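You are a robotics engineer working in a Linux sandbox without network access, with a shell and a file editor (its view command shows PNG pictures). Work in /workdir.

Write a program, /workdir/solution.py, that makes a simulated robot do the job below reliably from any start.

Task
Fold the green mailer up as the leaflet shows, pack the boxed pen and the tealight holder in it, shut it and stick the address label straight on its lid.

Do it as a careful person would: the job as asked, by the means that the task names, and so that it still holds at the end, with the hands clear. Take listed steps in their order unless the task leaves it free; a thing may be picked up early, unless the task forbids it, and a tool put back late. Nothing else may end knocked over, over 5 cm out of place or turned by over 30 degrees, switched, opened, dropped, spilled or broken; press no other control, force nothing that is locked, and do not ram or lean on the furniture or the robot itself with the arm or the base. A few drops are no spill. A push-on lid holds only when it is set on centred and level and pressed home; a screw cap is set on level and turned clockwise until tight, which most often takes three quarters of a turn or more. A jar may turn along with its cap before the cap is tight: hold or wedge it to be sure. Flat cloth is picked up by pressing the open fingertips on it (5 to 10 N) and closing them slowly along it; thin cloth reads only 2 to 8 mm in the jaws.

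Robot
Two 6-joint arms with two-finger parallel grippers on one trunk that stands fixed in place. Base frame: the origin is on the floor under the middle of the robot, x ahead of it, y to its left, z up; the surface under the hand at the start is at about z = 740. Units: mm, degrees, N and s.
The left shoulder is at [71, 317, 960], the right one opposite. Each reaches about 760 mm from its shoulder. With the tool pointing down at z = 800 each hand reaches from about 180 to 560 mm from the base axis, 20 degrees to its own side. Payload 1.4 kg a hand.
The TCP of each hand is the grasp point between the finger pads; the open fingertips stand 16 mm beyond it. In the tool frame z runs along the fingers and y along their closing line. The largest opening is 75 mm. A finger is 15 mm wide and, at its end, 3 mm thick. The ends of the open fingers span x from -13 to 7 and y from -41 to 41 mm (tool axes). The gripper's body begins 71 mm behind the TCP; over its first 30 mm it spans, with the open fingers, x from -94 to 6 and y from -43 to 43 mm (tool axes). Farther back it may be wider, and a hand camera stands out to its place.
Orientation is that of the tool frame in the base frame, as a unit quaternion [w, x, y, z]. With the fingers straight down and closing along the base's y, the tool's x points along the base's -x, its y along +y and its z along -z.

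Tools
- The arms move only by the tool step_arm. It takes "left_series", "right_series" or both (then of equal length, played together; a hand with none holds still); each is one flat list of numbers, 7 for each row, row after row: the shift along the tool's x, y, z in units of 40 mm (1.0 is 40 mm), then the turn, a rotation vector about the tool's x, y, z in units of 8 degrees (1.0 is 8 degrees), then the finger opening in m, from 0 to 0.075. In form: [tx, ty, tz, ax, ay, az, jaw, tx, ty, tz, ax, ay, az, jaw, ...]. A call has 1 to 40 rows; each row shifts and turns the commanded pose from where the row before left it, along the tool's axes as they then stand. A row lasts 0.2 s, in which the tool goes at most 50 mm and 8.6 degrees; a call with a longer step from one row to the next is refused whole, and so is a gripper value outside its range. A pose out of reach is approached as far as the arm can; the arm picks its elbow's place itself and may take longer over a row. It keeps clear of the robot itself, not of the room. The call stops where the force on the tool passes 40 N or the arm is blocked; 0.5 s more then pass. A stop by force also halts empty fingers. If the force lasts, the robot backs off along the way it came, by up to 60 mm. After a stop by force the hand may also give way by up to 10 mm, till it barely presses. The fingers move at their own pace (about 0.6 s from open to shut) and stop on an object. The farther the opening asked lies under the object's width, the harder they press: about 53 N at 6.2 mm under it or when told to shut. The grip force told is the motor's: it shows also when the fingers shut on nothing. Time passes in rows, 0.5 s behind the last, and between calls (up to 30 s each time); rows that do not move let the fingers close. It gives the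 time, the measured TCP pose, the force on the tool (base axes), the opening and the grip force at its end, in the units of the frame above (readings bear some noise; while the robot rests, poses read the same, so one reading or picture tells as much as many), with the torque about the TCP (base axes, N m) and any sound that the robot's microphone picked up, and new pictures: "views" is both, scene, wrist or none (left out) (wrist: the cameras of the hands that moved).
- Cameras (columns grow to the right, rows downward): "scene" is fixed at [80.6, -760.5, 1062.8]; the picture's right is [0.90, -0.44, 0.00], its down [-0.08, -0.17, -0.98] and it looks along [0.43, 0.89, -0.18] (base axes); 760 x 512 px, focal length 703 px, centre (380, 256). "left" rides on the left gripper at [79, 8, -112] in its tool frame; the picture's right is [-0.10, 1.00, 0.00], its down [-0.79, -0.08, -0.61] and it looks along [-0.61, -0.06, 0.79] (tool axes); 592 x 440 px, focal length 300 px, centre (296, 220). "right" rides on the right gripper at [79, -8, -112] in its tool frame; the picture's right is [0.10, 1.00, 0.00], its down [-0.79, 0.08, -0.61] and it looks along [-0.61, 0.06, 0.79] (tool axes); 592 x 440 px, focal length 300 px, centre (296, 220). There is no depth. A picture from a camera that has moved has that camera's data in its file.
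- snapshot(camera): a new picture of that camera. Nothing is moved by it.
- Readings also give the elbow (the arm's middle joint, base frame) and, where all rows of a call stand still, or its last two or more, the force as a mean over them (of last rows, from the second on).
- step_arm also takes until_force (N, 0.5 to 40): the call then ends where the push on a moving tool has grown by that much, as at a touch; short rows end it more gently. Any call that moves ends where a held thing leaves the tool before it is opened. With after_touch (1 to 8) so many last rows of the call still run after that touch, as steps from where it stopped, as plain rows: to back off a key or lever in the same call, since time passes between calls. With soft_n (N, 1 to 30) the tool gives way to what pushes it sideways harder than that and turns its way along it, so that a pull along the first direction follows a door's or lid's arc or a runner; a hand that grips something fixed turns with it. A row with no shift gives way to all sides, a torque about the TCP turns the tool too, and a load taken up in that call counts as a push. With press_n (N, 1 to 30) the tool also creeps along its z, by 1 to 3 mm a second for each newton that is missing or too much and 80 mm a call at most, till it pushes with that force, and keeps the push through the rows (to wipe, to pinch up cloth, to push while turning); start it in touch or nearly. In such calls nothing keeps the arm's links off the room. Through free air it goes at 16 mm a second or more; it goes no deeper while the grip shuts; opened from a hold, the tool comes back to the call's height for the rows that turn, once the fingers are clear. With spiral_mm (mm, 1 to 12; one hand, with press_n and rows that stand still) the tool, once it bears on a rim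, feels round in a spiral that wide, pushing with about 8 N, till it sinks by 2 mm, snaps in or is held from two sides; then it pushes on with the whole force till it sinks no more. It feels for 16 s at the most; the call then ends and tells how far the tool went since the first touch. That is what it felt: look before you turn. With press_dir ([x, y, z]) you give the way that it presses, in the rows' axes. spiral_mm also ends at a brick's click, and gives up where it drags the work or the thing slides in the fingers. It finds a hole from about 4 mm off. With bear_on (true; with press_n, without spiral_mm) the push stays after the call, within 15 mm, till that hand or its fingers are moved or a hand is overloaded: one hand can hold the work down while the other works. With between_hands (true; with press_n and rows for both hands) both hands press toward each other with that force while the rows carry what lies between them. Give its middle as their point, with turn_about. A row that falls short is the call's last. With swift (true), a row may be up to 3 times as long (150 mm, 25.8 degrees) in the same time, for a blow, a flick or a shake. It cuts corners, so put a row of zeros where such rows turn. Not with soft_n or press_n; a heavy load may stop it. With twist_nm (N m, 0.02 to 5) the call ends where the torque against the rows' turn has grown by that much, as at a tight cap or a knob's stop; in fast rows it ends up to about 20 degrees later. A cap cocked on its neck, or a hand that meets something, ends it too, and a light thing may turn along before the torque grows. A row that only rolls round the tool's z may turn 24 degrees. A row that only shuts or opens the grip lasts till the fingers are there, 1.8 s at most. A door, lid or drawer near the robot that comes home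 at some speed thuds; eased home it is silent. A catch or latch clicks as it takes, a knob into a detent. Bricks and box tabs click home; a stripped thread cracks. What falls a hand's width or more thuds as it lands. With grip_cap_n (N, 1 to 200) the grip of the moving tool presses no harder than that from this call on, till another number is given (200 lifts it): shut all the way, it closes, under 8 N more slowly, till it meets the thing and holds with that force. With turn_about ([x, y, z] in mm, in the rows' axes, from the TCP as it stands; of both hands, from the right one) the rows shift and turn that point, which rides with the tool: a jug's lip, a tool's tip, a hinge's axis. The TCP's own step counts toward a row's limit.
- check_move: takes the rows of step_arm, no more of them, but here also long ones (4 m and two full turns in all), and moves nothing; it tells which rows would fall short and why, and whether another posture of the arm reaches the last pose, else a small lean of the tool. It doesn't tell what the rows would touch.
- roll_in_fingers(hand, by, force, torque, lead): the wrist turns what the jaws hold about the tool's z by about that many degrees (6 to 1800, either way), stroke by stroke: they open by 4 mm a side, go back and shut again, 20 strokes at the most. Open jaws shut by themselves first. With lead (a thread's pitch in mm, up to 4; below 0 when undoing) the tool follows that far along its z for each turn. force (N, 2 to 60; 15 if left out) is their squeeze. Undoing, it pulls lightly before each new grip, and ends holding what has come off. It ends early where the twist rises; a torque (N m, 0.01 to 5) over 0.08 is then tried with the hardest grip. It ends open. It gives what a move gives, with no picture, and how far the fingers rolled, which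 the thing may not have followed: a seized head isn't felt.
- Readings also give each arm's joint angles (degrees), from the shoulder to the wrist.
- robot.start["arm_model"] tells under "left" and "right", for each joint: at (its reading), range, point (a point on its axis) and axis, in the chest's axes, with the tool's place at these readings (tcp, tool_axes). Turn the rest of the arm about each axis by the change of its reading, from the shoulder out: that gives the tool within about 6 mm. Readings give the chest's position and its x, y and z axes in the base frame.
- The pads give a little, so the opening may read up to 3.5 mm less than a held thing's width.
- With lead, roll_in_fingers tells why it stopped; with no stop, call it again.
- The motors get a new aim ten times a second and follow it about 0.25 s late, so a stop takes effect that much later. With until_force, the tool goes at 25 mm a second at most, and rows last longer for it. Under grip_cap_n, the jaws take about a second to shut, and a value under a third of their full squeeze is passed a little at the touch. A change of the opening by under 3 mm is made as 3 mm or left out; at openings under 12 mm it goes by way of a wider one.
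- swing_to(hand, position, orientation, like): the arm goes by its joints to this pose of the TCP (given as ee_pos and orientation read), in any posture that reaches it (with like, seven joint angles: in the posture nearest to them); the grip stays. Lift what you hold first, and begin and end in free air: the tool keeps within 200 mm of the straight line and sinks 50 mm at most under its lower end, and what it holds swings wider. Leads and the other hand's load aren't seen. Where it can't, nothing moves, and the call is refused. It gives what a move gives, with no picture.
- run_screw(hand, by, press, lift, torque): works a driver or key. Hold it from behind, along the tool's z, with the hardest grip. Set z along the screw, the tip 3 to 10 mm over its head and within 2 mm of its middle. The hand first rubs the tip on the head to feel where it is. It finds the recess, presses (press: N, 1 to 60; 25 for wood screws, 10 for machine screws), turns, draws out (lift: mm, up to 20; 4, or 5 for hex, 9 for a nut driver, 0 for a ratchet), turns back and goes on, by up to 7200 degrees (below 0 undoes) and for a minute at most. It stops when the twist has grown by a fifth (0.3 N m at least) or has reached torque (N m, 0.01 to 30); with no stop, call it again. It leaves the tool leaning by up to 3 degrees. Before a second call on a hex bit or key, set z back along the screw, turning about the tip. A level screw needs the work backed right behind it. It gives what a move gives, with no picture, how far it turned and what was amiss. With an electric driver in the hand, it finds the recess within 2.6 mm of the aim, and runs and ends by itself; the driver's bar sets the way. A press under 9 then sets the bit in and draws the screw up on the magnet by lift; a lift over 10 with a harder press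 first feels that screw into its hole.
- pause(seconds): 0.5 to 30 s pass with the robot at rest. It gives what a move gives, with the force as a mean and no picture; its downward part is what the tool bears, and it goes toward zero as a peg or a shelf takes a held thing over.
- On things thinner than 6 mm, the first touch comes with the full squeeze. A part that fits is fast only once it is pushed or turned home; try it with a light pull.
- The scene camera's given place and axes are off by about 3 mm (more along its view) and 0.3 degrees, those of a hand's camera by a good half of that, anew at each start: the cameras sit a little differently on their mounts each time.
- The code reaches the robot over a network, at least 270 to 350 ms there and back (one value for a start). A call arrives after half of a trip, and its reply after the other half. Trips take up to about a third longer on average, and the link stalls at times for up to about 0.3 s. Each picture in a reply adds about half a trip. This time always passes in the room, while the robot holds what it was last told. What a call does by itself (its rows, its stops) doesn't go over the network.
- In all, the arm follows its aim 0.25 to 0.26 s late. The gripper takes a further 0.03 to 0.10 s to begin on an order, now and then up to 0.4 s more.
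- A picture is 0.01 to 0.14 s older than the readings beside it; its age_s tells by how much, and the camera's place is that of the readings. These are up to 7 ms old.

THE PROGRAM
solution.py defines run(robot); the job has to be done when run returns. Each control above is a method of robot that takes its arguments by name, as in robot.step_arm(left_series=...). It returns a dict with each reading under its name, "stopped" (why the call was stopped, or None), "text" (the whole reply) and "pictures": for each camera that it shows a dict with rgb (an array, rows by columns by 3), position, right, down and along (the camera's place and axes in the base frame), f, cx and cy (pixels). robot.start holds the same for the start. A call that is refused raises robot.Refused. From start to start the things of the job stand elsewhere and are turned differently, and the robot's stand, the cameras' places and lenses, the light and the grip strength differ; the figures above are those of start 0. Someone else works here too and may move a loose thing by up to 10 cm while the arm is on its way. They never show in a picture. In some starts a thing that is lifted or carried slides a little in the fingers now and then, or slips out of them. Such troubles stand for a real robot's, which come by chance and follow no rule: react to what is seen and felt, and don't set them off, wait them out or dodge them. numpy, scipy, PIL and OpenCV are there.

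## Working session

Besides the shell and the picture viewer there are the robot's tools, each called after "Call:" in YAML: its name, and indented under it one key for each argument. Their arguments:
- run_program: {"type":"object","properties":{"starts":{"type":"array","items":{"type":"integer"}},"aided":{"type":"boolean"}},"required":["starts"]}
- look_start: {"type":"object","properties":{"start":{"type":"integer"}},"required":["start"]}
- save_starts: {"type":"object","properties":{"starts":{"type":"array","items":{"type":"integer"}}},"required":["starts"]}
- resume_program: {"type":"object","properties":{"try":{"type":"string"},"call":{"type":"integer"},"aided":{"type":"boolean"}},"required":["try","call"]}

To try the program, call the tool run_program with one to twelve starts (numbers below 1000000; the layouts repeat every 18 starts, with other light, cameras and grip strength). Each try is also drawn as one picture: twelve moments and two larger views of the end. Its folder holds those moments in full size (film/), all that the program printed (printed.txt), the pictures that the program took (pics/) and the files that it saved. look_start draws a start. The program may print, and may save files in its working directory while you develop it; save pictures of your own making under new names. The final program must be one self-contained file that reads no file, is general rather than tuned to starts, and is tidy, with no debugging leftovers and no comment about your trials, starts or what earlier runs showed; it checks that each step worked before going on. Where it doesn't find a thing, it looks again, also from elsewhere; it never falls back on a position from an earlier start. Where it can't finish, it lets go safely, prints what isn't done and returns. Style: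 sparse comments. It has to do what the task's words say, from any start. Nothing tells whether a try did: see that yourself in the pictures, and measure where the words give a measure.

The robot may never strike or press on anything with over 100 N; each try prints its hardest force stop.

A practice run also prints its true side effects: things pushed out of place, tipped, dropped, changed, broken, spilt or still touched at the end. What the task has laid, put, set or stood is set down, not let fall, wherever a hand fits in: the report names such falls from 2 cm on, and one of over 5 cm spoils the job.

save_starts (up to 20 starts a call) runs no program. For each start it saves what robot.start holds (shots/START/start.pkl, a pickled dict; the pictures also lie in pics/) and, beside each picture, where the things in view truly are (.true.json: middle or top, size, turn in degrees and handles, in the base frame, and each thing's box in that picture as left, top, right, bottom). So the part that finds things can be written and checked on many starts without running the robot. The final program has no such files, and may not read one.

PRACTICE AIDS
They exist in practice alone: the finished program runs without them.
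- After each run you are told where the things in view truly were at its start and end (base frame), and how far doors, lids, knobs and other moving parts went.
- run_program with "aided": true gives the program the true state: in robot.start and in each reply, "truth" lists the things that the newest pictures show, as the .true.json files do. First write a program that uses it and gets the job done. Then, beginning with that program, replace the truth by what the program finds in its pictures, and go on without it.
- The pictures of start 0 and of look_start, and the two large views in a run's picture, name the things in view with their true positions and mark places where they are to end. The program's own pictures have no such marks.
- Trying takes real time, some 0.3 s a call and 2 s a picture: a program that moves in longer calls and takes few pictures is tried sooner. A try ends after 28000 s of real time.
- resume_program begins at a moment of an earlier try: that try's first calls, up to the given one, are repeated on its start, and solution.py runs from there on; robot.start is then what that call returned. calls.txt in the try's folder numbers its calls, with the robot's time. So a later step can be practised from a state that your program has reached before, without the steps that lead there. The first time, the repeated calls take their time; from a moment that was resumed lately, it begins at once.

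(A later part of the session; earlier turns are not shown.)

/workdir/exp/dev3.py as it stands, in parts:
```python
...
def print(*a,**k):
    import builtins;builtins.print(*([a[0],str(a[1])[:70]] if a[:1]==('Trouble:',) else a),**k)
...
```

Call:
run_program:
  starts: [306,307,309,311,313,314,316,319,320,321,322,323]
  aided: false

```text
start 306: the program ran to its end; ended at 860 s after 262 calls; force stops 0; side effects: none; picture: runs/111_start306/film.png
truly, at the start (base frame, mm): green mailer middle [391.0, 113.0, 741.0], turned -75.0 degrees; boxed pen middle [478.0, 519.0, 758.0], turned 28.0 degrees; green mailer inside top [395.0, 114.0, 743.0], turned -75.0 degrees; tealight holder middle [536.0, 447.0, 759.0], turned 26.0 degrees; address label middle [386.0, -282.0, 815.0], turned -76.0 degrees; green mailer left inner wall middle [337.0, 314.0, 741.0], turned to 0.0 degrees (shut 90.0, open 0.0); green mailer left wall top middle [346.0, 278.0, 741.0], turned to 0.0 degrees (shut 90.0, open 0.0); label feeder middle [425.0, -272.0, 777.0], turned -76.0 degrees; green mailer left outer wall middle [356.0, 241.0, 741.0], turned to -0.0 degrees (shut 90.0, open 0.0); green mailer left back ear middle [448.0, 254.0, 741.0], turned to 0.0 degrees (shut 90.0, open 0.0); order board middle [500.0, 474.0, 744.0], turned 26.0 degrees; green mailer left front ear middle [270.0, 206.0, 741.0], turned to -0.0 degrees (shut 90.0, open 0.0); green mailer left lid wing middle [541.0, 270.0, 741.0], turned to 0.0 degrees (shut 90.0, open 0.0); green mailer back wall middle [482.0, 137.0, 741.0], turned to -0.0 degrees (shut 90.0, open 0.0); green mailer front wall middle [301.0, 88.0, 741.0], turned to -0.0 degrees (shut 90.0, open 0.0);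 green mailer lid middle [570.0, 161.0, 741.0], turned to -0.0 degrees (shut 90.0, open 0.0)
truly, at the end (base frame, mm): green mailer middle [409.0, 42.0, 741.0], turned -81.0 degrees; address label middle [409.0, 22.0, 810.0], turned -82.0 degrees; label feeder middle [425.0, -272.0, 777.0], turned -76.0 degrees; green mailer left wall top middle [395.0, 136.0, 811.0], turned to 79.5 degrees (shut 90.0, open 0.0); green mailer left outer wall middle [394.0, 139.0, 776.0], turned to 89.7 degrees (shut 90.0, open 0.0); green mailer left inner wall middle [395.0, 132.0, 778.0], turned to 99.8 degrees (shut 90.0, open 0.0); green mailer left lid wing middle [398.0, 122.0, 783.0], turned to 103.1 degrees (shut 90.0, open 0.0); order board middle [500.0, 474.0, 744.0], turned 26.0 degrees; green mailer right wall top middle [424.0, -52.0, 811.0], turned to 81.5 degrees (shut 90.0, open 0.0); green mailer lid middle [409.0, 42.0, 808.0], turned to 91.2 degrees (shut 90.0, open 0.0); green mailer front wall middle [350.0, 33.0, 776.0], turned to 89.3 degrees (shut 90.0, open 0.0); green mailer tuck flap middle [353.0, 33.0, 775.0], turned to 88.4 degrees (shut 90.0, open 0.0); green mailer right outer wall middle [424.0, -56.0, 776.0], turned to 89.7 degrees (shut 90.0, open 0.0); green mailer right inner wall middle [423.0, -49.0, 778.0], turned to 97.8 degrees (shut 90.0, open 0.0); green mailer back wall middle [467.0, 50.0, 776.0], turned to 91.1 degrees (shut 90.0, open 0.0)
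truly, parts that move: green mailer left inner wall turns from 90 (shut) to 0 (open) degrees: 0 at the start, 0 to 109.9 on the way, 99.8 at the end; green mailer left wall top turns from 90 (shut) to 0 (open) degrees: 0 at the start, 0 to 98.9 on the way, 79.5 at the end; green mailer left outer wall turns from 90 (shut) to 0 (open) degrees: -0 at the start, -1 to 90.4 on the way, 89.7 at the end; green mailer left back ear turns from 90 (shut) to 0 (open) degrees: 0 at the start, -34 to 170.7 on the way, 89.5 at the end; green mailer left front ear turns from 90 (shut) to 0 (open) degrees: -0 at the start, -51.7 to 172 on the way, 89.5 at the end; green mailer left lid wing turns from 90 (shut) to 0 (open) degrees: 0 at the start, 0 to 172 on the way, 103.1 at the end; green mailer back wall turns from 90 (shut) to 0 (open) degrees: -0 at the start, -0 to 140.6 on the way, 91.1 at the end; green mailer front wall turns from 90 (shut) to 0 (open) degrees: -0 at the start, -0.5 to 156.3 on the way, 89.3 at the end
The mailer is packed, shut and labelled.

start 307: the program ran to its end; ended at 920 s after 281 calls; force stops 0; side effects: none; picture: runs/111_start307/film.png
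truly, at the start (base frame, mm): green mailer middle [294.0, -56.0, 741.0], turned -93.0 degrees; boxed pen middle [269.0, 392.0, 758.0], turned 54.0 degrees; green mailer inside top [298.0, -57.0, 743.0], turned -93.0 degrees; tealight holder middle [353.0, 352.0, 759.0], turned 52.0 degrees; address label middle [275.0, -364.0, 815.0], turned -118.0 degrees; green mailer left inner wall middle [303.0, 151.0, 741.0], turned to 0.0 degrees (shut 90.0, open 0.0); green mailer left wall top middle [301.0, 114.0, 741.0], turned to 0.0 degrees (shut 90.0, open 0.0); order board middle [309.0, 361.0, 744.0], turned 52.0 degrees; green mailer left outer wall middle [300.0, 76.0, 741.0], turned to -0.0 degrees (shut 90.0, open 0.0); green mailer front wall middle [201.0, -52.0, 741.0], turned to 0.0 degrees (shut 90.0, open 0.0); green mailer left back ear middle [391.0, 61.0, 741.0], turned to 0.0 degrees (shut 90.0, open 0.0); green mailer right outer wall middle [288.0, -189.0, 741.0], turned to -0.0 degrees (shut 90.0, open 0.0); green mailer right front ear middle [196.0, -173.0, 741.0], turned to -0.0 degrees (shut 90.0, open 0.0); green mailer left front ear middle [207.0, 69.0, 741.0], turned to -0.0 degrees (shut 90.0, open 0.0); green mailer back wall middle [387.0, -61.0, 741.0], turned to -0.0 degrees (shut 90.0, open 0.0); green mailer right wall top middle [286.0, -227.0, 741.0], turned to 0.0 degrees (shut 90.0, open 0.0)
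truly, at the end (base frame, mm): green mailer middle [396.0, 13.0, 741.0], turned -84.0 degrees; address label middle [398.0, -9.0, 810.0], turned -84.0 degrees; label feeder middle [310.0, -382.0, 777.0], turned -118.0 degrees; order board middle [309.0, 361.0, 744.0], turned 52.0 degrees; green mailer left wall top middle [386.0, 108.0, 811.0], turned to 81.7 degrees (shut 90.0, open 0.0); green mailer left outer wall middle [386.0, 111.0, 776.0], turned to 89.7 degrees (shut 90.0, open 0.0); green mailer left inner wall middle [387.0, 104.0, 778.0], turned to 97.6 degrees (shut 90.0, open 0.0); green mailer left lid wing middle [389.0, 94.0, 783.0], turned to 103.1 degrees (shut 90.0, open 0.0); green mailer right wall top middle [405.0, -82.0, 811.0], turned to 80.7 degrees (shut 90.0, open 0.0); green mailer right outer wall middle [405.0, -85.0, 776.0], turned to 89.7 degrees (shut 90.0, open 0.0); green mailer right inner wall middle [405.0, -78.0, 778.0], turned to 98.7 degrees (shut 90.0, open 0.0); green mailer lid middle [396.0, 13.0, 808.0], turned to 91.3 degrees (shut 90.0, open 0.0); green mailer front wall middle [336.0, 7.0, 776.0], turned to 89.3 degrees (shut 90.0, open 0.0); green mailer tuck flap middle [339.0, 7.0, 775.0], turned to 88.3 degrees (shut 90.0, open 0.0); green mailer back wall middle [454.0, 19.0, 776.0], turned to 91.0 degrees (shut 90.0, open 0.0)
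truly, parts that move: green mailer left inner wall turns from 90 (shut) to 0 (open) degrees: 0 at the start, 0 to 110.6 on the way, 97.6 at the end; green mailer left wall top turns from 90 (shut) to 0 (open) degrees: 0 at the start, 0 to 99.4 on the way, 81.7 at the end; green mailer left outer wall turns from 90 (shut) to 0 (open) degrees: -0 at the start, -0.1 to 90.4 on the way, 89.7 at the end; green mailer front wall turns from 90 (shut) to 0 (open) degrees: 0 at the start, 0 to 151.8 on the way, 89.3 at the end; green mailer left back ear turns from 90 (shut) to 0 (open) degrees: 0 at the start, -33.1 to 169.7 on the way, 89.5 at the end; green mailer right outer wall turns from 90 (shut) to 0 (open) degrees: -0 at the start, -0 to 90.4 on the way, 89.7 at the end; green mailer right front ear turns from 90 (shut) to 0 (open) degrees: -0 at the start, -37.2 to 172 on the way, 89.5 at the end; green mailer left front ear turns from 90 (shut) to 0 (open) degrees: -0 at the start, -36.7 to 172 on the way, 89.5 at the end
Trouble: stopped in row 6 (left hand): the held thing left the tool; the commanded pose is now the measured one
The mailer is packed, shut and labelled.

start 309: the program ran to its end; ended at 945 s after 302 calls; force stops 0; side effects: none; picture: runs/111_start309/film.png
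truly, at the start (base frame, mm): green mailer middle [384.0, -3.0, 741.0], turned -75.0 degrees; boxed pen middle [456.0, 402.0, 758.0], turned -58.0 degrees; green mailer inside top [387.0, -2.0, 743.0], turned -75.0 degrees; tealight holder middle [388.0, 339.0, 759.0], turned -60.0 degrees; address label middle [360.0, -433.0, 815.0], turned -111.0 degrees; label feeder middle [397.0, -448.0, 777.0], turned -111.0 degrees; green mailer left inner wall middle [330.0, 198.0, 741.0], turned to 0.0 degrees (shut 90.0, open 0.0); green mailer left wall top middle [339.0, 162.0, 741.0], turned to 0.0 degrees (shut 90.0, open 0.0); green mailer left outer wall middle [349.0, 126.0, 741.0], turned to -0.0 degrees (shut 90.0, open 0.0); green mailer left back ear middle [441.0, 138.0, 741.0], turned to 0.0 degrees (shut 90.0, open 0.0); green mailer left front ear middle [263.0, 91.0, 741.0], turned to -0.0 degrees (shut 90.0, open 0.0); green mailer left lid wing middle [534.0, 154.0, 741.0], turned to 0.0 degrees (shut 90.0, open 0.0); order board middle [413.0, 376.0, 744.0], turned -60.0 degrees; green mailer back wall middle [474.0, 21.0, 741.0], turned to -0.0 degrees (shut 90.0, open 0.0); green mailer front wall middle [294.0, -27.0, 741.0], turned to 0.0 degrees (shut 90.0, open 0.0); green mailer lid middle [563.0, 45.0, 741.0], turned to -0.0 degrees (shut 90.0, open 0.0)
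truly, at the end (base frame, mm): green mailer middle [409.0, 0.0, 741.0], turned -88.0 degrees; address label middle [410.0, -20.0, 810.0], turned -91.0 degrees; label feeder middle [397.0, -447.0, 777.0], turned -112.0 degrees; order board middle [413.0, 376.0, 744.0], turned -60.0 degrees; green mailer left wall top middle [406.0, 95.0, 811.0], turned to 80.4 degrees (shut 90.0, open 0.0); green mailer right wall top middle [413.0, -95.0, 811.0], turned to 83.7 degrees (shut 90.0, open 0.0); green mailer right front ear middle [380.0, -96.0, 775.0], turned to 89.5 degrees (shut 90.0, open 0.0); green mailer left outer wall middle [406.0, 98.0, 776.0], turned to 89.7 degrees (shut 90.0, open 0.0); green mailer right outer wall middle [413.0, -99.0, 776.0], turned to 89.6 degrees (shut 90.0, open 0.0); green mailer left inner wall middle [406.0, 91.0, 778.0], turned to 98.9 degrees (shut 90.0, open 0.0); green mailer right inner wall middle [413.0, -91.0, 777.0], turned to 95.6 degrees (shut 90.0, open 0.0); green mailer right lid wing middle [414.0, -86.0, 782.0], turned to 92.2 degrees (shut 90.0, open 0.0); green mailer left lid wing middle [407.0, 81.0, 783.0], turned to 103.1 degrees (shut 90.0, open 0.0); green mailer front wall middle [350.0, -2.0, 776.0], turned to 89.3 degrees (shut 90.0, open 0.0); green mailer lid middle [410.0, 0.0, 808.0], turned to 91.3 degrees (shut 90.0, open 0.0); green mailer tuck flap middle [353.0, -2.0, 775.0], turned to 88.3 degrees (shut 90.0, open 0.0)
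truly, parts that move: green mailer left inner wall turns from 90 (shut) to 0 (open) degrees: 0 at the start, 0 to 110.7 on the way, 98.9 at the end; green mailer left wall top turns from 90 (shut) to 0 (open) degrees: 0 at the start, 0 to 98.4 on the way, 80.4 at the end; green mailer left outer wall turns from 90 (shut) to 0 (open) degrees: -0 at the start, -0.2 to 90.4 on the way, 89.7 at the end; green mailer left back ear turns from 90 (shut) to 0 (open) degrees: 0 at the start, -33.6 to 172 on the way, 89.5 at the end; green mailer left front ear turns from 90 (shut) to 0 (open) degrees: -0 at the start, -49.4 to 172 on the way, 89.5 at the end; green mailer left lid wing turns from 90 (shut) to 0 (open) degrees: 0 at the start, 0 to 172 on the way, 103.1 at the end; green mailer back wall turns from 90 (shut) to 0 (open) degrees: -0 at the start, -0 to 141.8 on the way, 91 at the end; green mailer front wall turns from 90 (shut) to 0 (open) degrees: 0 at the start, 0 to 155.7 on the way, 89.3 at the end
The mailer is packed, shut and labelled.

start 311: the program ran to its end; ended at 914 s after 277 calls; force stops 0; side effects: none; picture: runs/111_start311/film.png
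truly, at the start (base frame, mm): green mailer middle [394.0, 44.0, 741.0], turned -21.0 degrees; boxed pen middle [404.0, 397.0, 758.0], turned -145.0 degrees; green mailer inside top [396.0, 47.0, 743.0], turned -21.0 degrees; tealight holder middle [339.0, 462.0, 759.0], turned -147.0 degrees; address label middle [385.0, -324.0, 815.0], turned -63.0 degrees; green mailer left front ear middle [248.0, 2.0, 741.0], turned to -0.0 degrees (shut 90.0, open 0.0); green mailer front wall middle [360.0, -43.0, 741.0], turned to 0.0 degrees (shut 90.0, open 0.0); green mailer left outer wall middle [270.0, 92.0, 741.0], turned to -0.0 degrees (shut 90.0, open 0.0); green mailer left wall top middle [235.0, 106.0, 741.0], turned to -0.0 degrees (shut 90.0, open 0.0); green mailer left inner wall middle [200.0, 119.0, 741.0], turned to 0.0 degrees (shut 90.0, open 0.0); green mailer left lid wing middle [356.0, 258.0, 741.0], turned to 0.0 degrees (shut 90.0, open 0.0); green mailer right front ear middle [474.0, -86.0, 741.0], turned to -0.0 degrees (shut 90.0, open 0.0); green mailer left back ear middle [315.0, 174.0, 741.0], turned to 0.0 degrees (shut 90.0, open 0.0); green mailer back wall middle [428.0, 131.0, 741.0], turned to -0.0 degrees (shut 90.0, open 0.0); green mailer right outer wall middle [518.0, -5.0, 741.0], turned to -0.0 degrees (shut 90.0, open 0.0); order board middle [377.0, 439.0, 744.0], turned -147.0 degrees
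truly, at the end (base frame, mm): green mailer middle [422.0, 35.0, 741.0], turned -83.0 degrees; address label middle [426.0, 16.0, 810.0], turned -83.0 degrees; label feeder middle [421.0, -306.0, 777.0], turned -63.0 degrees; order board middle [377.0, 440.0, 744.0], turned -147.0 degrees; green mailer left wall top middle [411.0, 130.0, 811.0], turned to 82.4 degrees (shut 90.0, open 0.0); green mailer left outer wall middle [411.0, 133.0, 776.0], turned to 89.6 degrees (shut 90.0, open 0.0); green mailer left inner wall middle [411.0, 126.0, 777.0], turned to 97.0 degrees (shut 90.0, open 0.0); green mailer left lid wing middle [414.0, 116.0, 783.0], turned to 103.1 degrees (shut 90.0, open 0.0); green mailer right wall top middle [433.0, -60.0, 811.0], turned to 84.6 degrees (shut 90.0, open 0.0); green mailer lid middle [422.0, 35.0, 808.0], turned to 91.3 degrees (shut 90.0, open 0.0); green mailer right outer wall middle [433.0, -63.0, 776.0], turned to 89.6 degrees (shut 90.0, open 0.0); green mailer front wall middle [363.0, 28.0, 776.0], turned to 89.4 degrees (shut 90.0, open 0.0); green mailer right inner wall middle [433.0, -56.0, 777.0], turned to 94.8 degrees (shut 90.0, open 0.0); green mailer tuck flap middle [366.0, 29.0, 775.0], turned to 88.3 degrees (shut 90.0, open 0.0); green mailer back wall middle [480.0, 42.0, 776.0], turned to 91.0 degrees (shut 90.0, open 0.0)
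truly, parts that move: green mailer left front ear turns from 90 (shut) to 0 (open) degrees: -0 at the start, -42.6 to 172 on the way, 89.5 at the end; green mailer front wall turns from 90 (shut) to 0 (open) degrees: 0 at the start, 0 to 153.5 on the way, 89.4 at the end; green mailer left outer wall turns from 90 (shut) to 0 (open) degrees: -0 at the start, -0 to 90.5 on the way, 89.6 at the end; green mailer left wall top turns from 90 (shut) to 0 (open) degrees: -0 at the start, -0 to 98.9 on the way, 82.4 at the end; green mailer left inner wall turns from 90 (shut) to 0 (open) degrees: 0 at the start, 0 to 104.2 on the way, 97 at the end; green mailer left lid wing turns from 90 (shut) to 0 (open) degrees: 0 at the start, 0 to 172 on the way, 103.1 at the end; green mailer right front ear turns from 90 (shut) to 0 (open) degrees: -0 at the start, -42.3 to 162.2 on the way, 89.5 at the end; green mailer left back ear turns from 90 (shut) to 0 (open) degrees: 0 at the start, -1.1 to 166 on the way, 89.5 at the end
The mailer is packed, shut and labelled.

start 313: the program ran to its end; ended at 863 s after 273 calls; force stops 0; side effects: none; picture: runs/111_start313/film.png
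truly, at the start (base frame, mm): green mailer middle [405.0, -99.0, 741.0], turned -61.0 degrees; boxed pen middle [473.0, 287.0, 758.0], turned 134.0 degrees; green mailer inside top [408.0, -97.0, 743.0], turned -61.0 degrees; tealight holder middle [526.0, 363.0, 759.0], turned 132.0 degrees; address label middle [321.0, -441.0, 815.0], turned -96.0 degrees; green mailer front wall middle [323.0, -145.0, 741.0], turned to 0.0 degrees (shut 90.0, open 0.0); green mailer left inner wall middle [304.0, 83.0, 741.0], turned to 0.0 degrees (shut 90.0, open 0.0); green mailer left wall top middle [322.0, 50.0, 741.0], turned to 0.0 degrees (shut 90.0, open 0.0); green mailer left outer wall middle [340.0, 17.0, 741.0], turned to -0.0 degrees (shut 90.0, open 0.0); green mailer left front ear middle [265.0, -38.0, 741.0], turned to -0.0 degrees (shut 90.0, open 0.0); green mailer left back ear middle [426.0, 52.0, 741.0], turned to 0.0 degrees (shut 90.0, open 0.0); green mailer right front ear middle [383.0, -250.0, 741.0], turned to -0.0 degrees (shut 90.0, open 0.0); green mailer right outer wall middle [470.0, -215.0, 741.0], turned to -0.0 degrees (shut 90.0, open 0.0); green mailer left lid wing middle [512.0, 90.0, 741.0], turned to 0.0 degrees (shut 90.0, open 0.0); green mailer back wall middle [487.0, -54.0, 741.0], turned to -0.0 degrees (shut 90.0, open 0.0); green mailer right wall top middle [488.0, -249.0, 741.0], turned to 0.0 degrees (shut 90.0, open 0.0)
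truly, at the end (base frame, mm): green mailer middle [398.0, -4.0, 741.0], turned -92.0 degrees; address label middle [399.0, -25.0, 810.0], turned -96.0 degrees; label feeder middle [361.0, -445.0, 777.0], turned -96.0 degrees; green mailer right wall top middle [395.0, -100.0, 811.0], turned to 86.8 degrees (shut 90.0, open 0.0); order board middle [510.0, 321.0, 744.0], turned 132.0 degrees; green mailer right front ear middle [362.0, -98.0, 775.0], turned to 89.5 degrees (shut 90.0, open 0.0); green mailer right outer wall middle [395.0, -103.0, 776.0], turned to 89.6 degrees (shut 90.0, open 0.0); green mailer left wall top middle [401.0, 91.0, 811.0], turned to 81.1 degrees (shut 90.0, open 0.0); green mailer right inner wall middle [395.0, -96.0, 777.0], turned to 92.6 degrees (shut 90.0, open 0.0); green mailer right lid wing middle [396.0, -90.0, 782.0], turned to 92.3 degrees (shut 90.0, open 0.0); green mailer left outer wall middle [401.0, 94.0, 776.0], turned to 89.7 degrees (shut 90.0, open 0.0); green mailer left inner wall middle [401.0, 87.0, 778.0], turned to 98.3 degrees (shut 90.0, open 0.0); green mailer left lid wing middle [402.0, 77.0, 783.0], turned to 103.1 degrees (shut 90.0, open 0.0); green mailer lid middle [399.0, -5.0, 808.0], turned to 91.3 degrees (shut 90.0, open 0.0); green mailer front wall middle [339.0, -2.0, 776.0], turned to 89.4 degrees (shut 90.0, open 0.0); green mailer tuck flap middle [342.0, -3.0, 775.0], turned to 88.3 degrees (shut 90.0, open 0.0)
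truly, parts that move: green mailer front wall turns from 90 (shut) to 0 (open) degrees: 0 at the start, 0 to 154.1 on the way, 89.4 at the end; green mailer left inner wall turns from 90 (shut) to 0 (open) degrees: 0 at the start, 0 to 106.1 on the way, 98.3 at the end; green mailer left wall top turns from 90 (shut) to 0 (open) degrees: 0 at the start, 0 to 99 on the way, 81.1 at the end; green mailer left outer wall turns from 90 (shut) to 0 (open) degrees: -0 at the start, -0.3 to 90.4 on the way, 89.7 at the end; green mailer left front ear turns from 90 (shut) to 0 (open) degrees: -0 at the start, -44 to 172 on the way, 89.5 at the end; green mailer left back ear turns from 90 (shut) to 0 (open) degrees: 0 at the start, -36.3 to 170.8 on the way, 89.5 at the end; green mailer right front ear turns from 90 (shut) to 0 (open) degrees: -0 at the start, -44.3 to 172 on the way, 89.5 at the end; green mailer right outer wall turns from 90 (shut) to 0 (open) degrees: -0 at the start, -0 to 90.4 on the way, 89.6 at the end
The mailer is packed, shut and labelled.

start 314: the program ran to its end; ended at 833 s after 258 calls; force stops 0; side effects: none; picture: runs/111_start314/film.png
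truly, at the start (base frame, mm): green mailer middle [336.0, 7.0, 741.0], turned -57.0 degrees; boxed pen middle [238.0, 454.0, 758.0], turned 40.0 degrees; green mailer inside top [340.0, 9.0, 743.0], turned -57.0 degrees; tealight holder middle [310.0, 395.0, 759.0], turned 38.0 degrees; address label middle [224.0, -367.0, 815.0], turned -96.0 degrees; green mailer left lid wing middle [429.0, 203.0, 741.0], turned to 0.0 degrees (shut 90.0, open 0.0); green mailer front wall middle [259.0, -44.0, 741.0], turned to 0.0 degrees (shut 90.0, open 0.0); green mailer left back ear middle [347.0, 159.0, 741.0], turned to 0.0 degrees (shut 90.0, open 0.0); order board middle [269.0, 414.0, 744.0], turned 38.0 degrees; green mailer left front ear middle [193.0, 57.0, 741.0], turned to -0.0 degrees (shut 90.0, open 0.0); green mailer right front ear middle [326.0, -145.0, 741.0], turned to -0.0 degrees (shut 90.0, open 0.0); green mailer left outer wall middle [263.0, 118.0, 741.0], turned to -0.0 degrees (shut 90.0, open 0.0); green mailer left inner wall middle [222.0, 181.0, 741.0], turned to 0.0 degrees (shut 90.0, open 0.0); green mailer left wall top middle [242.0, 150.0, 741.0], turned to 0.0 degrees (shut 90.0, open 0.0); green mailer right outer wall middle [410.0, -104.0, 741.0], turned to -0.0 degrees (shut 90.0, open 0.0); green mailer back wall middle [415.0, 58.0, 741.0], turned to -0.0 degrees (shut 90.0, open 0.0)
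truly, at the end (base frame, mm): green mailer middle [401.0, 30.0, 741.0], turned -83.0 degrees; address label middle [403.0, 11.0, 810.0], turned -82.0 degrees; label feeder middle [264.0, -371.0, 777.0], turned -96.0 degrees; order board middle [269.0, 414.0, 744.0], turned 38.0 degrees; green mailer left wall top middle [390.0, 125.0, 811.0], turned to 80.8 degrees (shut 90.0, open 0.0); green mailer left outer wall middle [390.0, 128.0, 776.0], turned to 89.7 degrees (shut 90.0, open 0.0); green mailer left inner wall middle [391.0, 121.0, 778.0], turned to 98.5 degrees (shut 90.0, open 0.0); green mailer left lid wing middle [393.0, 111.0, 783.0], turned to 103.1 degrees (shut 90.0, open 0.0); green mailer right wall top middle [412.0, -65.0, 811.0], turned to 81.0 degrees (shut 90.0, open 0.0); green mailer right front ear middle [380.0, -68.0, 775.0], turned to 89.5 degrees (shut 90.0, open 0.0); green mailer right outer wall middle [413.0, -68.0, 776.0], turned to 89.7 degrees (shut 90.0, open 0.0); green mailer lid middle [402.0, 30.0, 808.0], turned to 91.2 degrees (shut 90.0, open 0.0); green mailer right inner wall middle [412.0, -61.0, 778.0], turned to 98.4 degrees (shut 90.0, open 0.0); green mailer front wall middle [342.0, 23.0, 776.0], turned to 89.3 degrees (shut 90.0, open 0.0); green mailer tuck flap middle [345.0, 23.0, 775.0], turned to 88.4 degrees (shut 90.0, open 0.0); green mailer back wall middle [459.0, 37.0, 776.0], turned to 91.1 degrees (shut 90.0, open 0.0)
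truly, parts that move: green mailer left lid wing turns from 90 (shut) to 0 (open) degrees: 0 at the start, 0 to 172 on the way, 103.1 at the end; green mailer front wall turns from 90 (shut) to 0 (open) degrees: 0 at the start, -0.1 to 154.1 on the way, 89.3 at the end; green mailer left back ear turns from 90 (shut) to 0 (open) degrees: 0 at the start, -36.1 to 172 on the way, 89.5 at the end; green mailer left front ear turns from 90 (shut) to 0 (open) degrees: -0 at the start, -44.1 to 172 on the way, 89.5 at the end; green mailer right front ear turns from 90 (shut) to 0 (open) degrees: -0 at the start, -44.6 to 172 on the way, 89.5 at the end; green mailer left outer wall turns from 90 (shut) to 0 (open) degrees: -0 at the start, -1 to 90.4 on the way, 89.7 at the end; green mailer left inner wall turns from 90 (shut) to 0 (open) degrees: 0 at the start, 0 to 106 on the way, 98.5 at the end; green mailer left wall top turns from 90 (shut) to 0 (open) degrees: 0 at the start, 0 to 99.3 on the way, 80.8 at the end
The mailer is packed, shut and labelled.

start 316: the program ran to its end; ended at 835 s after 272 calls; force stops 0; side effects: none; picture: runs/111_start316/film.png
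truly, at the start (base frame, mm): green mailer middle [293.0, -54.0, 741.0], turned -74.0 degrees; boxed pen middle [465.0, 404.0, 758.0], turned -6.0 degrees; green mailer inside top [296.0, -53.0, 743.0], turned -74.0 degrees; tealight holder middle [472.0, 312.0, 759.0], turned -8.0 degrees; address label middle [244.0, -358.0, 815.0], turned -105.0 degrees; green mailer left wall top middle [245.0, 110.0, 741.0], turned to 0.0 degrees (shut 90.0, open 0.0); green mailer left back ear middle [348.0, 88.0, 741.0], turned to 0.0 degrees (shut 90.0, open 0.0); green mailer left inner wall middle [235.0, 146.0, 741.0], turned to 0.0 degrees (shut 90.0, open 0.0); green mailer left outer wall middle [256.0, 74.0, 741.0], turned to -0.0 degrees (shut 90.0, open 0.0); green mailer left lid wing middle [440.0, 105.0, 741.0], turned to 0.0 degrees (shut 90.0, open 0.0); green mailer front wall middle [203.0, -80.0, 741.0], turned to 0.0 degrees (shut 90.0, open 0.0); green mailer left front ear middle [171.0, 37.0, 741.0], turned to -0.0 degrees (shut 90.0, open 0.0); green mailer right front ear middle [237.0, -196.0, 741.0], turned to -0.0 degrees (shut 90.0, open 0.0); green mailer right outer wall middle [329.0, -182.0, 741.0], turned to -0.0 degrees (shut 90.0, open 0.0); green mailer back wall middle [383.0, -28.0, 741.0], turned to -0.0 degrees (shut 90.0, open 0.0); green mailer right wall top middle [340.0, -218.0, 741.0], turned to 0.0 degrees (shut 90.0, open 0.0)
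truly, at the end (base frame, mm): green mailer middle [382.0, 6.0, 741.0], turned -88.0 degrees; address label middle [388.0, -17.0, 810.0], turned -90.0 degrees; label feeder middle [283.0, -368.0, 777.0], turned -106.0 degrees; order board middle [458.0, 354.0, 744.0], turned -8.0 degrees; green mailer left wall top middle [379.0, 102.0, 811.0], turned to 79.0 degrees (shut 90.0, open 0.0); green mailer right wall top middle [385.0, -89.0, 811.0], turned to 82.9 degrees (shut 90.0, open 0.0); green mailer left outer wall middle [379.0, 105.0, 776.0], turned to 89.7 degrees (shut 90.0, open 0.0); green mailer left inner wall middle [379.0, 98.0, 778.0], turned to 100.3 degrees (shut 90.0, open 0.0); green mailer right front ear middle [352.0, -90.0, 775.0], turned to 89.5 degrees (shut 90.0, open 0.0); green mailer left lid wing middle [381.0, 88.0, 783.0], turned to 103.1 degrees (shut 90.0, open 0.0); green mailer right outer wall middle [386.0, -92.0, 776.0], turned to 89.6 degrees (shut 90.0, open 0.0); green mailer right inner wall middle [385.0, -85.0, 777.0], turned to 96.5 degrees (shut 90.0, open 0.0); green mailer right lid wing middle [386.0, -80.0, 782.0], turned to 91.2 degrees (shut 90.0, open 0.0); green mailer lid middle [382.0, 6.0, 808.0], turned to 91.2 degrees (shut 90.0, open 0.0); green mailer front wall middle [323.0, 4.0, 776.0], turned to 89.3 degrees (shut 90.0, open 0.0); green mailer tuck flap middle [326.0, 5.0, 775.0], turned to 88.4 degrees (shut 90.0, open 0.0)
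truly, parts that move: green mailer left wall top turns from 90 (shut) to 0 (open) degrees: 0 at the start, 0 to 80.2 on the way, 79 at the end; green mailer left back ear turns from 90 (shut) to 0 (open) degrees: 0 at the start, -34.3 to 166.8 on the way, 89.5 at the end; green mailer left inner wall turns from 90 (shut) to 0 (open) degrees: 0 at the start, 0 to 111.7 on the way, 100.3 at the end; green mailer left outer wall turns from 90 (shut) to 0 (open) degrees: -0 at the start, -0.4 to 90.4 on the way, 89.7 at the end; green mailer left lid wing turns from 90 (shut) to 0 (open) degrees: 0 at the start, 0 to 172 on the way, 103.1 at the end; green mailer front wall turns from 90 (shut) to 0 (open) degrees: 0 at the start, 0 to 158.3 on the way, 89.3 at the end; green mailer left front ear turns from 90 (shut) to 0 (open) degrees: -0 at the start, -57.2 to 172 on the way, 89.5 at the end; green mailer right front ear turns from 90 (shut) to 0 (open) degrees: -0 at the start, -57.4 to 172 on the way, 89.5 at the end
The mailer is packed, shut and labelled.

start 319: the program ran to its end; ended at 985 s after 295 calls; force stops 0; side effects: none; picture: runs/111_start319/film.png
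truly, at the start (base frame, mm): green mailer middle [320.0, -145.0, 741.0], turned -64.0 degrees; boxed pen middle [499.0, 196.0, 758.0], turned -114.0 degrees; green mailer inside top [324.0, -144.0, 743.0], turned -64.0 degrees; tealight holder middle [409.0, 217.0, 759.0], turned -116.0 degrees; address label middle [266.0, -524.0, 815.0], turned -70.0 degrees; green mailer right front ear middle [290.0, -295.0, 741.0], turned to -0.0 degrees (shut 90.0, open 0.0); green mailer right outer wall middle [378.0, -265.0, 741.0], turned to -0.0 degrees (shut 90.0, open 0.0); green mailer front wall middle [236.0, -186.0, 741.0], turned to 0.0 degrees (shut 90.0, open 0.0); green mailer right wall top middle [395.0, -299.0, 741.0], turned to 0.0 degrees (shut 90.0, open 0.0); green mailer left inner wall middle [229.0, 42.0, 741.0], turned to 0.0 degrees (shut 90.0, open 0.0); green mailer right inner wall middle [411.0, -333.0, 741.0], turned to 0.0 degrees (shut 90.0, open 0.0); green mailer left wall top middle [245.0, 8.0, 741.0], turned to 0.0 degrees (shut 90.0, open 0.0); green mailer left outer wall middle [262.0, -26.0, 741.0], turned to -0.0 degrees (shut 90.0, open 0.0); green mailer right back ear middle [456.0, -214.0, 741.0], turned to 0.0 degrees (shut 90.0, open 0.0); green mailer left back ear middle [350.0, 4.0, 741.0], turned to 0.0 degrees (shut 90.0, open 0.0); green mailer back wall middle [404.0, -104.0, 741.0], turned to -0.0 degrees (shut 90.0, open 0.0)
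truly, at the end (base frame, mm): green mailer middle [372.0, -41.0, 741.0], turned -95.0 degrees; address label middle [370.0, -60.0, 810.0], turned -95.0 degrees; label feeder middle [305.0, -511.0, 777.0], turned -72.0 degrees; green mailer right wall top middle [364.0, -136.0, 811.0], turned to 80.2 degrees (shut 90.0, open 0.0); green mailer right outer wall middle [364.0, -139.0, 776.0], turned to 89.7 degrees (shut 90.0, open 0.0); green mailer right inner wall middle [364.0, -132.0, 778.0], turned to 99.1 degrees (shut 90.0, open 0.0); green mailer right lid wing middle [366.0, -127.0, 782.0], turned to 92.2 degrees (shut 90.0, open 0.0); order board middle [454.0, 218.0, 744.0], turned -116.0 degrees; green mailer left wall top middle [379.0, 54.0, 811.0], turned to 81.3 degrees (shut 90.0, open 0.0); green mailer lid middle [372.0, -41.0, 808.0], turned to 91.2 degrees (shut 90.0, open 0.0); green mailer left outer wall middle [379.0, 57.0, 776.0], turned to 89.7 degrees (shut 90.0, open 0.0); green mailer left inner wall middle [379.0, 50.0, 778.0], turned to 98.0 degrees (shut 90.0, open 0.0); green mailer front wall middle [312.0, -36.0, 776.0], turned to 89.3 degrees (shut 90.0, open 0.0); green mailer tuck flap middle [315.0, -36.0, 775.0], turned to 88.4 degrees (shut 90.0, open 0.0); green mailer left lid wing middle [379.0, 40.0, 783.0], turned to 103.1 degrees (shut 90.0, open 0.0); green mailer back wall middle [430.0, -45.0, 776.0], turned to 91.0 degrees (shut 90.0, open 0.0)
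truly, parts that move: green mailer right front ear turns from 90 (shut) to 0 (open) degrees: -0 at the start, -50.2 to 172 on the way, 89.5 at the end; green mailer right outer wall turns from 90 (shut) to 0 (open) degrees: -0 at the start, -0.5 to 90.4 on the way, 89.7 at the end; green mailer front wall turns from 90 (shut) to 0 (open) degrees: 0 at the start, 0 to 155.8 on the way, 89.3 at the end; green mailer right wall top turns from 90 (shut) to 0 (open) degrees: 0 at the start, -0.1 to 99.4 on the way, 80.2 at the end; green mailer left inner wall turns from 90 (shut) to 0 (open) degrees: 0 at the start, 0 to 109.2 on the way, 98 at the end; green mailer right inner wall turns from 90 (shut) to 0 (open) degrees: 0 at the start, -0.1 to 110.4 on the way, 99.1 at the end; green mailer left wall top turns from 90 (shut) to 0 (open) degrees: 0 at the start, 0 to 99 on the way, 81.3 at the end; green mailer left outer wall turns from 90 (shut) to 0 (open) degrees: -0 at the start, -0 to 90.4 on the way, 89.7 at the end
Trouble: a move fell short
The mailer is packed, shut and labelled.

start 320: the program ran to its end; ended at 959 s after 297 calls; force stops 0; side effects: none; picture: runs/111_start320/film.png
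truly, at the start (base frame, mm): green mailer middle [432.0, -72.0, 741.0], turned -42.0 degrees; boxed pen middle [437.0, 371.0, 758.0], turned -12.0 degrees; green mailer inside top [435.0, -69.0, 743.0], turned -42.0 degrees; tealight holder middle [434.0, 278.0, 759.0], turned -14.0 degrees; address label middle [373.0, -443.0, 815.0], turned -67.0 degrees; green mailer front wall middle [370.0, -142.0, 741.0], turned to 0.0 degrees (shut 90.0, open 0.0); green mailer right front ear middle [461.0, -222.0, 741.0], turned to -0.0 degrees (shut 90.0, open 0.0); green mailer left front ear middle [281.0, -60.0, 741.0], turned to -0.0 degrees (shut 90.0, open 0.0); green mailer left inner wall middle [277.0, 67.0, 741.0], turned to 0.0 degrees (shut 90.0, open 0.0); green mailer left wall top middle [305.0, 42.0, 741.0], turned to -0.0 degrees (shut 90.0, open 0.0); green mailer right outer wall middle [532.0, -161.0, 741.0], turned to -0.0 degrees (shut 90.0, open 0.0); green mailer left outer wall middle [333.0, 16.0, 741.0], turned to -0.0 degrees (shut 90.0, open 0.0); green mailer right wall top middle [560.0, -186.0, 741.0], turned to 0.0 degrees (shut 90.0, open 0.0); green mailer left back ear middle [404.0, 77.0, 741.0], turned to 0.0 degrees (shut 90.0, open 0.0); green mailer back wall middle [495.0, -2.0, 741.0], turned to -0.0 degrees (shut 90.0, open 0.0); green mailer right inner wall middle [588.0, -211.0, 741.0], turned to 0.0 degrees (shut 90.0, open 0.0)
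truly, at the end (base frame, mm): green mailer middle [408.0, -1.0, 741.0], turned -89.0 degrees; address label middle [401.0, -19.0, 810.0], turned -88.0 degrees; label feeder middle [409.0, -428.0, 777.0], turned -67.0 degrees; order board middle [425.0, 322.0, 744.0], turned -14.0 degrees; green mailer left wall top middle [406.0, 94.0, 811.0], turned to 81.7 degrees (shut 90.0, open 0.0); green mailer right wall top middle [409.0, -96.0, 811.0], turned to 82.0 degrees (shut 90.0, open 0.0); green mailer right front ear middle [376.0, -97.0, 775.0], turned to 89.5 degrees (shut 90.0, open 0.0); green mailer left outer wall middle [406.0, 98.0, 776.0], turned to 89.7 degrees (shut 90.0, open 0.0); green mailer right outer wall middle [409.0, -99.0, 776.0], turned to 89.7 degrees (shut 90.0, open 0.0); green mailer left inner wall middle [406.0, 91.0, 778.0], turned to 97.6 degrees (shut 90.0, open 0.0); green mailer right inner wall middle [409.0, -92.0, 777.0], turned to 97.3 degrees (shut 90.0, open 0.0); green mailer left lid wing middle [407.0, 80.0, 783.0], turned to 103.1 degrees (shut 90.0, open 0.0); green mailer lid middle [408.0, -1.0, 808.0], turned to 91.3 degrees (shut 90.0, open 0.0); green mailer front wall middle [348.0, -2.0, 776.0], turned to 89.3 degrees (shut 90.0, open 0.0); green mailer tuck flap middle [351.0, -2.0, 775.0], turned to 88.4 degrees (shut 90.0, open 0.0); green mailer back wall middle [466.0, 0.0, 776.0], turned to 91.0 degrees (shut 90.0, open 0.0)
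truly, parts that move: green mailer front wall turns from 90 (shut) to 0 (open) degrees: 0 at the start, -0.4 to 154.3 on the way, 89.3 at the end; green mailer right front ear turns from 90 (shut) to 0 (open) degrees: -0 at the start, -44.8 to 172 on the way, 89.5 at the end; green mailer left front ear turns from 90 (shut) to 0 (open) degrees: -0 at the start, -45 to 172 on the way, 89.5 at the end; green mailer left inner wall turns from 90 (shut) to 0 (open) degrees: 0 at the start, 0 to 104.6 on the way, 97.6 at the end; green mailer left wall top turns from 90 (shut) to 0 (open) degrees: -0 at the start, -0 to 98.6 on the way, 81.7 at the end; green mailer right outer wall turns from 90 (shut) to 0 (open) degrees: -0 at the start, -0 to 90.4 on the way, 89.7 at the end; green mailer left outer wall turns from 90 (shut) to 0 (open) degrees: -0 at the start, -0.2 to 90.4 on the way, 89.7 at the end; green mailer right wall top turns from 90 (shut) to 0 (open) degrees: 0 at the start, -0.1 to 99 on the way, 82 at the end
The mailer is packed, shut and labelled.

start 321: the program ran to its end; ended at 967 s after 299 calls; force stops 0; side effects: none; picture: runs/111_start321/film.png
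truly, at the start (base frame, mm): green mailer middle [402.0, 53.0, 741.0], turned -123.0 degrees; boxed pen middle [515.0, 401.0, 758.0], turned -84.0 degrees; green mailer inside top [405.0, 51.0, 743.0], turned -123.0 degrees; tealight holder middle [427.0, 374.0, 759.0], turned -86.0 degrees; address label middle [321.0, -381.0, 815.0], turned -123.0 degrees; green mailer right wall top middle [308.0, -90.0, 741.0], turned to 0.0 degrees (shut 90.0, open 0.0); green mailer right outer wall middle [329.0, -58.0, 741.0], turned to -0.0 degrees (shut 90.0, open 0.0); green mailer right inner wall middle [288.0, -121.0, 741.0], turned to 0.0 degrees (shut 90.0, open 0.0); green mailer right back ear middle [413.0, -99.0, 741.0], turned to 0.0 degrees (shut 90.0, open 0.0); green mailer right front ear middle [259.0, 2.0, 741.0], turned to -0.0 degrees (shut 90.0, open 0.0); green mailer right lid wing middle [496.0, -143.0, 741.0], turned to 0.0 degrees (shut 90.0, open 0.0); green mailer back wall middle [480.0, 2.0, 741.0], turned to -0.0 degrees (shut 90.0, open 0.0); green mailer front wall middle [324.0, 104.0, 741.0], turned to 0.0 degrees (shut 90.0, open 0.0); green mailer lid middle [557.0, -49.0, 741.0], turned to -0.0 degrees (shut 90.0, open 0.0); order board middle [465.0, 397.0, 744.0], turned -86.0 degrees; label feeder middle [355.0, -403.0, 777.0], turned -123.0 degrees
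truly, at the end (base frame, mm): green mailer middle [411.0, 25.0, 741.0], turned -83.0 degrees; address label middle [416.0, 5.0, 810.0], turned -81.0 degrees; label feeder middle [355.0, -402.0, 777.0], turned -124.0 degrees; order board middle [465.0, 397.0, 744.0], turned -86.0 degrees; green mailer left wall top middle [400.0, 119.0, 811.0], turned to 80.5 degrees (shut 90.0, open 0.0); green mailer left outer wall middle [399.0, 123.0, 776.0], turned to 89.7 degrees (shut 90.0, open 0.0); green mailer left inner wall middle [400.0, 116.0, 778.0], turned to 98.8 degrees (shut 90.0, open 0.0); green mailer left lid wing middle [403.0, 106.0, 783.0], turned to 103.1 degrees (shut 90.0, open 0.0); green mailer right wall top middle [423.0, -70.0, 811.0], turned to 80.4 degrees (shut 90.0, open 0.0); green mailer right front ear middle [390.0, -73.0, 775.0], turned to 89.5 degrees (shut 90.0, open 0.0); green mailer right outer wall middle [423.0, -73.0, 776.0], turned to 89.7 degrees (shut 90.0, open 0.0); green mailer right inner wall middle [422.0, -66.0, 778.0], turned to 98.9 degrees (shut 90.0, open 0.0); green mailer lid middle [411.0, 25.0, 808.0], turned to 91.2 degrees (shut 90.0, open 0.0); green mailer front wall middle [352.0, 18.0, 776.0], turned to 89.3 degrees (shut 90.0, open 0.0); green mailer tuck flap middle [355.0, 18.0, 775.0], turned to 88.4 degrees (shut 90.0, open 0.0); green mailer back wall middle [469.0, 32.0, 776.0], turned to 91.1 degrees (shut 90.0, open 0.0)
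truly, parts that move: green mailer right wall top turns from 90 (shut) to 0 (open) degrees: 0 at the start, 0 to 99 on the way, 80.4 at the end; green mailer right outer wall turns from 90 (shut) to 0 (open) degrees: -0 at the start, -0 to 90.4 on the way, 89.7 at the end; green mailer right inner wall turns from 90 (shut) to 0 (open) degrees: 0 at the start, 0 to 106.5 on the way, 98.9 at the end; green mailer right back ear turns from 90 (shut) to 0 (open) degrees: 0 at the start, -34.4 to 170.3 on the way, 89.5 at the end; green mailer right front ear turns from 90 (shut) to 0 (open) degrees: -0 at the start, -34.6 to 172 on the way, 89.5 at the end; green mailer right lid wing turns from 90 (shut) to 0 (open) degrees: 0 at the start, -0.5 to 172 on the way, 92 at the end; green mailer back wall turns from 90 (shut) to 0 (open) degrees: -0 at the start, -0 to 141.1 on the way, 91.1 at the end; green mailer front wall turns from 90 (shut) to 0 (open) degrees: 0 at the start, 0 to 151.2 on the way, 89.3 at the end
Trouble: the right hand has not got the ear
The mailer is packed, shut and labelled.

start 322: the program ran to its end; ended at 856 s after 265 calls; force stops 0; side effects: none; picture: runs/111_start322/film.png
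truly, at the start (base frame, mm): green mailer middle [319.0, 113.0, 741.0], turned -69.0 degrees; boxed pen middle [517.0, 512.0, 758.0], turned -32.0 degrees; green mailer inside top [323.0, 115.0, 743.0], turned -69.0 degrees; tealight holder middle [483.0, 427.0, 759.0], turned -34.0 degrees; address label middle [341.0, -307.0, 815.0], turned -94.0 degrees; green mailer right front ear middle [277.0, -33.0, 741.0], turned to -0.0 degrees (shut 90.0, open 0.0); green mailer right outer wall middle [367.0, -11.0, 741.0], turned to -0.0 degrees (shut 90.0, open 0.0); green mailer right wall top middle [381.0, -46.0, 741.0], turned to 0.0 degrees (shut 90.0, open 0.0); green mailer front wall middle [232.0, 80.0, 741.0], turned to 0.0 degrees (shut 90.0, open 0.0); green mailer right inner wall middle [394.0, -81.0, 741.0], turned to 0.0 degrees (shut 90.0, open 0.0); green mailer right back ear middle [449.0, 33.0, 741.0], turned to 0.0 degrees (shut 90.0, open 0.0); green mailer back wall middle [407.0, 147.0, 741.0], turned to -0.0 degrees (shut 90.0, open 0.0); green mailer left front ear middle [190.0, 194.0, 741.0], turned to -0.0 degrees (shut 90.0, open 0.0); green mailer left outer wall middle [272.0, 238.0, 741.0], turned to -0.0 degrees (shut 90.0, open 0.0); green mailer right lid wing middle [533.0, 75.0, 741.0], turned to 0.0 degrees (shut 90.0, open 0.0); label feeder middle [381.0, -310.0, 777.0], turned -94.0 degrees
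truly, at the end (base frame, mm): green mailer middle [420.0, 46.0, 741.0], turned -84.0 degrees; address label middle [421.0, 27.0, 810.0], turned -87.0 degrees; label feeder middle [381.0, -310.0, 777.0], turned -94.0 degrees; green mailer left wall top middle [411.0, 141.0, 811.0], turned to 80.1 degrees (shut 90.0, open 0.0); green mailer left outer wall middle [410.0, 144.0, 776.0], turned to 89.7 degrees (shut 90.0, open 0.0); green mailer left inner wall middle [411.0, 137.0, 778.0], turned to 99.3 degrees (shut 90.0, open 0.0); green mailer left lid wing middle [413.0, 127.0, 783.0], turned to 103.1 degrees (shut 90.0, open 0.0); order board middle [489.0, 471.0, 744.0], turned -34.0 degrees; green mailer right wall top middle [429.0, -49.0, 811.0], turned to 81.5 degrees (shut 90.0, open 0.0); green mailer lid middle [420.0, 46.0, 808.0], turned to 91.3 degrees (shut 90.0, open 0.0); green mailer front wall middle [361.0, 40.0, 776.0], turned to 89.3 degrees (shut 90.0, open 0.0); green mailer tuck flap middle [364.0, 41.0, 775.0], turned to 88.3 degrees (shut 90.0, open 0.0); green mailer right outer wall middle [429.0, -52.0, 776.0], turned to 89.7 degrees (shut 90.0, open 0.0); green mailer right inner wall middle [429.0, -45.0, 778.0], turned to 97.9 degrees (shut 90.0, open 0.0); green mailer back wall middle [478.0, 52.0, 776.0], turned to 91.0 degrees (shut 90.0, open 0.0)
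truly, parts that move: green mailer right front ear turns from 90 (shut) to 0 (open) degrees: -0 at the start, -33.7 to 172 on the way, 89.5 at the end; green mailer right outer wall turns from 90 (shut) to 0 (open) degrees: -0 at the start, -0 to 90.4 on the way, 89.7 at the end; green mailer right wall top turns from 90 (shut) to 0 (open) degrees: 0 at the start, -0.1 to 99.4 on the way, 81.5 at the end; green mailer front wall turns from 90 (shut) to 0 (open) degrees: 0 at the start, 0 to 150.8 on the way, 89.3 at the end; green mailer right inner wall turns from 90 (shut) to 0 (open) degrees: 0 at the start, -0.1 to 110.8 on the way, 97.9 at the end; green mailer right back ear turns from 90 (shut) to 0 (open) degrees: 0 at the start, -1 to 169.5 on the way, 89.5 at the end; green mailer back wall turns from 90 (shut) to 0 (open) degrees: -0 at the start, -0 to 140.5 on the way, 91 at the end; green mailer left front ear turns from 90 (shut) to 0 (open) degrees: -0 at the start, -34.1 to 172 on the way, 89.5 at the end
The mailer is packed, shut and labelled.

start 323: the program ran to its end; ended at 860 s after 267 calls; force stops 0; side effects: none; picture: runs/111_start323/film.png
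truly, at the start (base frame, mm): green mailer middle [444.0, 45.0, 741.0], turned -103.0 degrees; boxed pen middle [514.0, 362.0, 758.0], turned -179.0 degrees; green mailer inside top [448.0, 44.0, 743.0], turned -103.0 degrees; tealight holder middle [495.0, 452.0, 759.0], turned 179.0 degrees; address label middle [409.0, -340.0, 815.0], turned -97.0 degrees; green mailer left front ear middle [381.0, 184.0, 741.0], turned to -0.0 degrees (shut 90.0, open 0.0); green mailer right front ear middle [327.0, -52.0, 741.0], turned to -0.0 degrees (shut 90.0, open 0.0); green mailer left outer wall middle [474.0, 175.0, 741.0], turned to -0.0 degrees (shut 90.0, open 0.0); green mailer left wall top middle [482.0, 211.0, 741.0], turned to 0.0 degrees (shut 90.0, open 0.0); green mailer front wall middle [353.0, 66.0, 741.0], turned to 0.0 degrees (shut 90.0, open 0.0); green mailer left inner wall middle [491.0, 248.0, 741.0], turned to 0.0 degrees (shut 90.0, open 0.0); green mailer right outer wall middle [414.0, -85.0, 741.0], turned to -0.0 degrees (shut 90.0, open 0.0); green mailer right wall top middle [405.0, -121.0, 741.0], turned to 0.0 degrees (shut 90.0, open 0.0); green mailer right inner wall middle [397.0, -158.0, 741.0], turned to 0.0 degrees (shut 90.0, open 0.0); green mailer left back ear middle [561.0, 142.0, 741.0], turned to 0.0 degrees (shut 90.0, open 0.0); order board middle [515.0, 412.0, 744.0], turned 179.0 degrees
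truly, at the end (base frame, mm): green mailer middle [415.0, 42.0, 741.0], turned -86.0 degrees; address label middle [417.0, 23.0, 810.0], turned -87.0 degrees; label feeder middle [448.0, -345.0, 777.0], turned -97.0 degrees; green mailer left wall top middle [409.0, 137.0, 811.0], turned to 81.0 degrees (shut 90.0, open 0.0); green mailer left outer wall middle [409.0, 140.0, 776.0], turned to 89.7 degrees (shut 90.0, open 0.0); green mailer left inner wall middle [409.0, 133.0, 778.0], turned to 98.3 degrees (shut 90.0, open 0.0); green mailer left lid wing middle [411.0, 123.0, 783.0], turned to 103.1 degrees (shut 90.0, open 0.0); order board middle [515.0, 412.0, 744.0], turned 179.0 degrees; green mailer right wall top middle [422.0, -53.0, 811.0], turned to 81.3 degrees (shut 90.0, open 0.0); green mailer right front ear middle [389.0, -55.0, 775.0], turned to 89.5 degrees (shut 90.0, open 0.0); green mailer lid middle [416.0, 42.0, 808.0], turned to 91.3 degrees (shut 90.0, open 0.0); green mailer right outer wall middle [422.0, -56.0, 776.0], turned to 89.7 degrees (shut 90.0, open 0.0); green mailer front wall middle [356.0, 38.0, 776.0], turned to 89.3 degrees (shut 90.0, open 0.0); green mailer tuck flap middle [359.0, 38.0, 775.0], turned to 88.3 degrees (shut 90.0, open 0.0); green mailer right inner wall middle [421.0, -49.0, 778.0], turned to 98.0 degrees (shut 90.0, open 0.0); green mailer back wall middle [473.0, 46.0, 776.0], turned to 91.0 degrees (shut 90.0, open 0.0)
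truly, parts that move: green mailer left front ear turns from 90 (shut) to 0 (open) degrees: -0 at the start, -39.7 to 172 on the way, 89.5 at the end; green mailer right front ear turns from 90 (shut) to 0 (open) degrees: -0 at the start, -40.2 to 172 on the way, 89.5 at the end; green mailer left outer wall turns from 90 (shut) to 0 (open) degrees: -0 at the start, -0 to 90.4 on the way, 89.7 at the end; green mailer left wall top turns from 90 (shut) to 0 (open) degrees: 0 at the start, 0 to 98.7 on the way, 81 at the end; green mailer front wall turns from 90 (shut) to 0 (open) degrees: 0 at the start, 0 to 152.7 on the way, 89.3 at the end; green mailer left inner wall turns from 90 (shut) to 0 (open) degrees: 0 at the start, 0 to 103.5 on the way, 98.3 at the end; green mailer right outer wall turns from 90 (shut) to 0 (open) degrees: -0 at the start, -0 to 90.4 on the way, 89.7 at the end; green mailer right wall top turns from 90 (shut) to 0 (open) degrees: 0 at the start, 0 to 98.4 on the way, 81.3 at the end
The mailer is packed, shut and labelled.
```

```bash
cd /workdir; ls runs/111_start306; ls runs/111_start306/film; cat runs/111_start307/printed.txt; python3 -c "
import cv2;print(cv2.imread('runs/111_start307/film.png').shape)"
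```

```text
calls.txt
film
film.png
pics
printed.txt
solution.py
00_0s.png
01_99s.png
02_232s.png
03_345s.png
04_424s.png
05_486s.png
06_565s.png
07_653s.png
08_700s.png
09_722s.png
10_770s.png
11_860s.png
Trouble: stopped in row 6 (left hand): the held thing left the tool; the commanded pose is now the measured one
The mailer is packed, shut and labelled.
(1000, 1280, 3)
```

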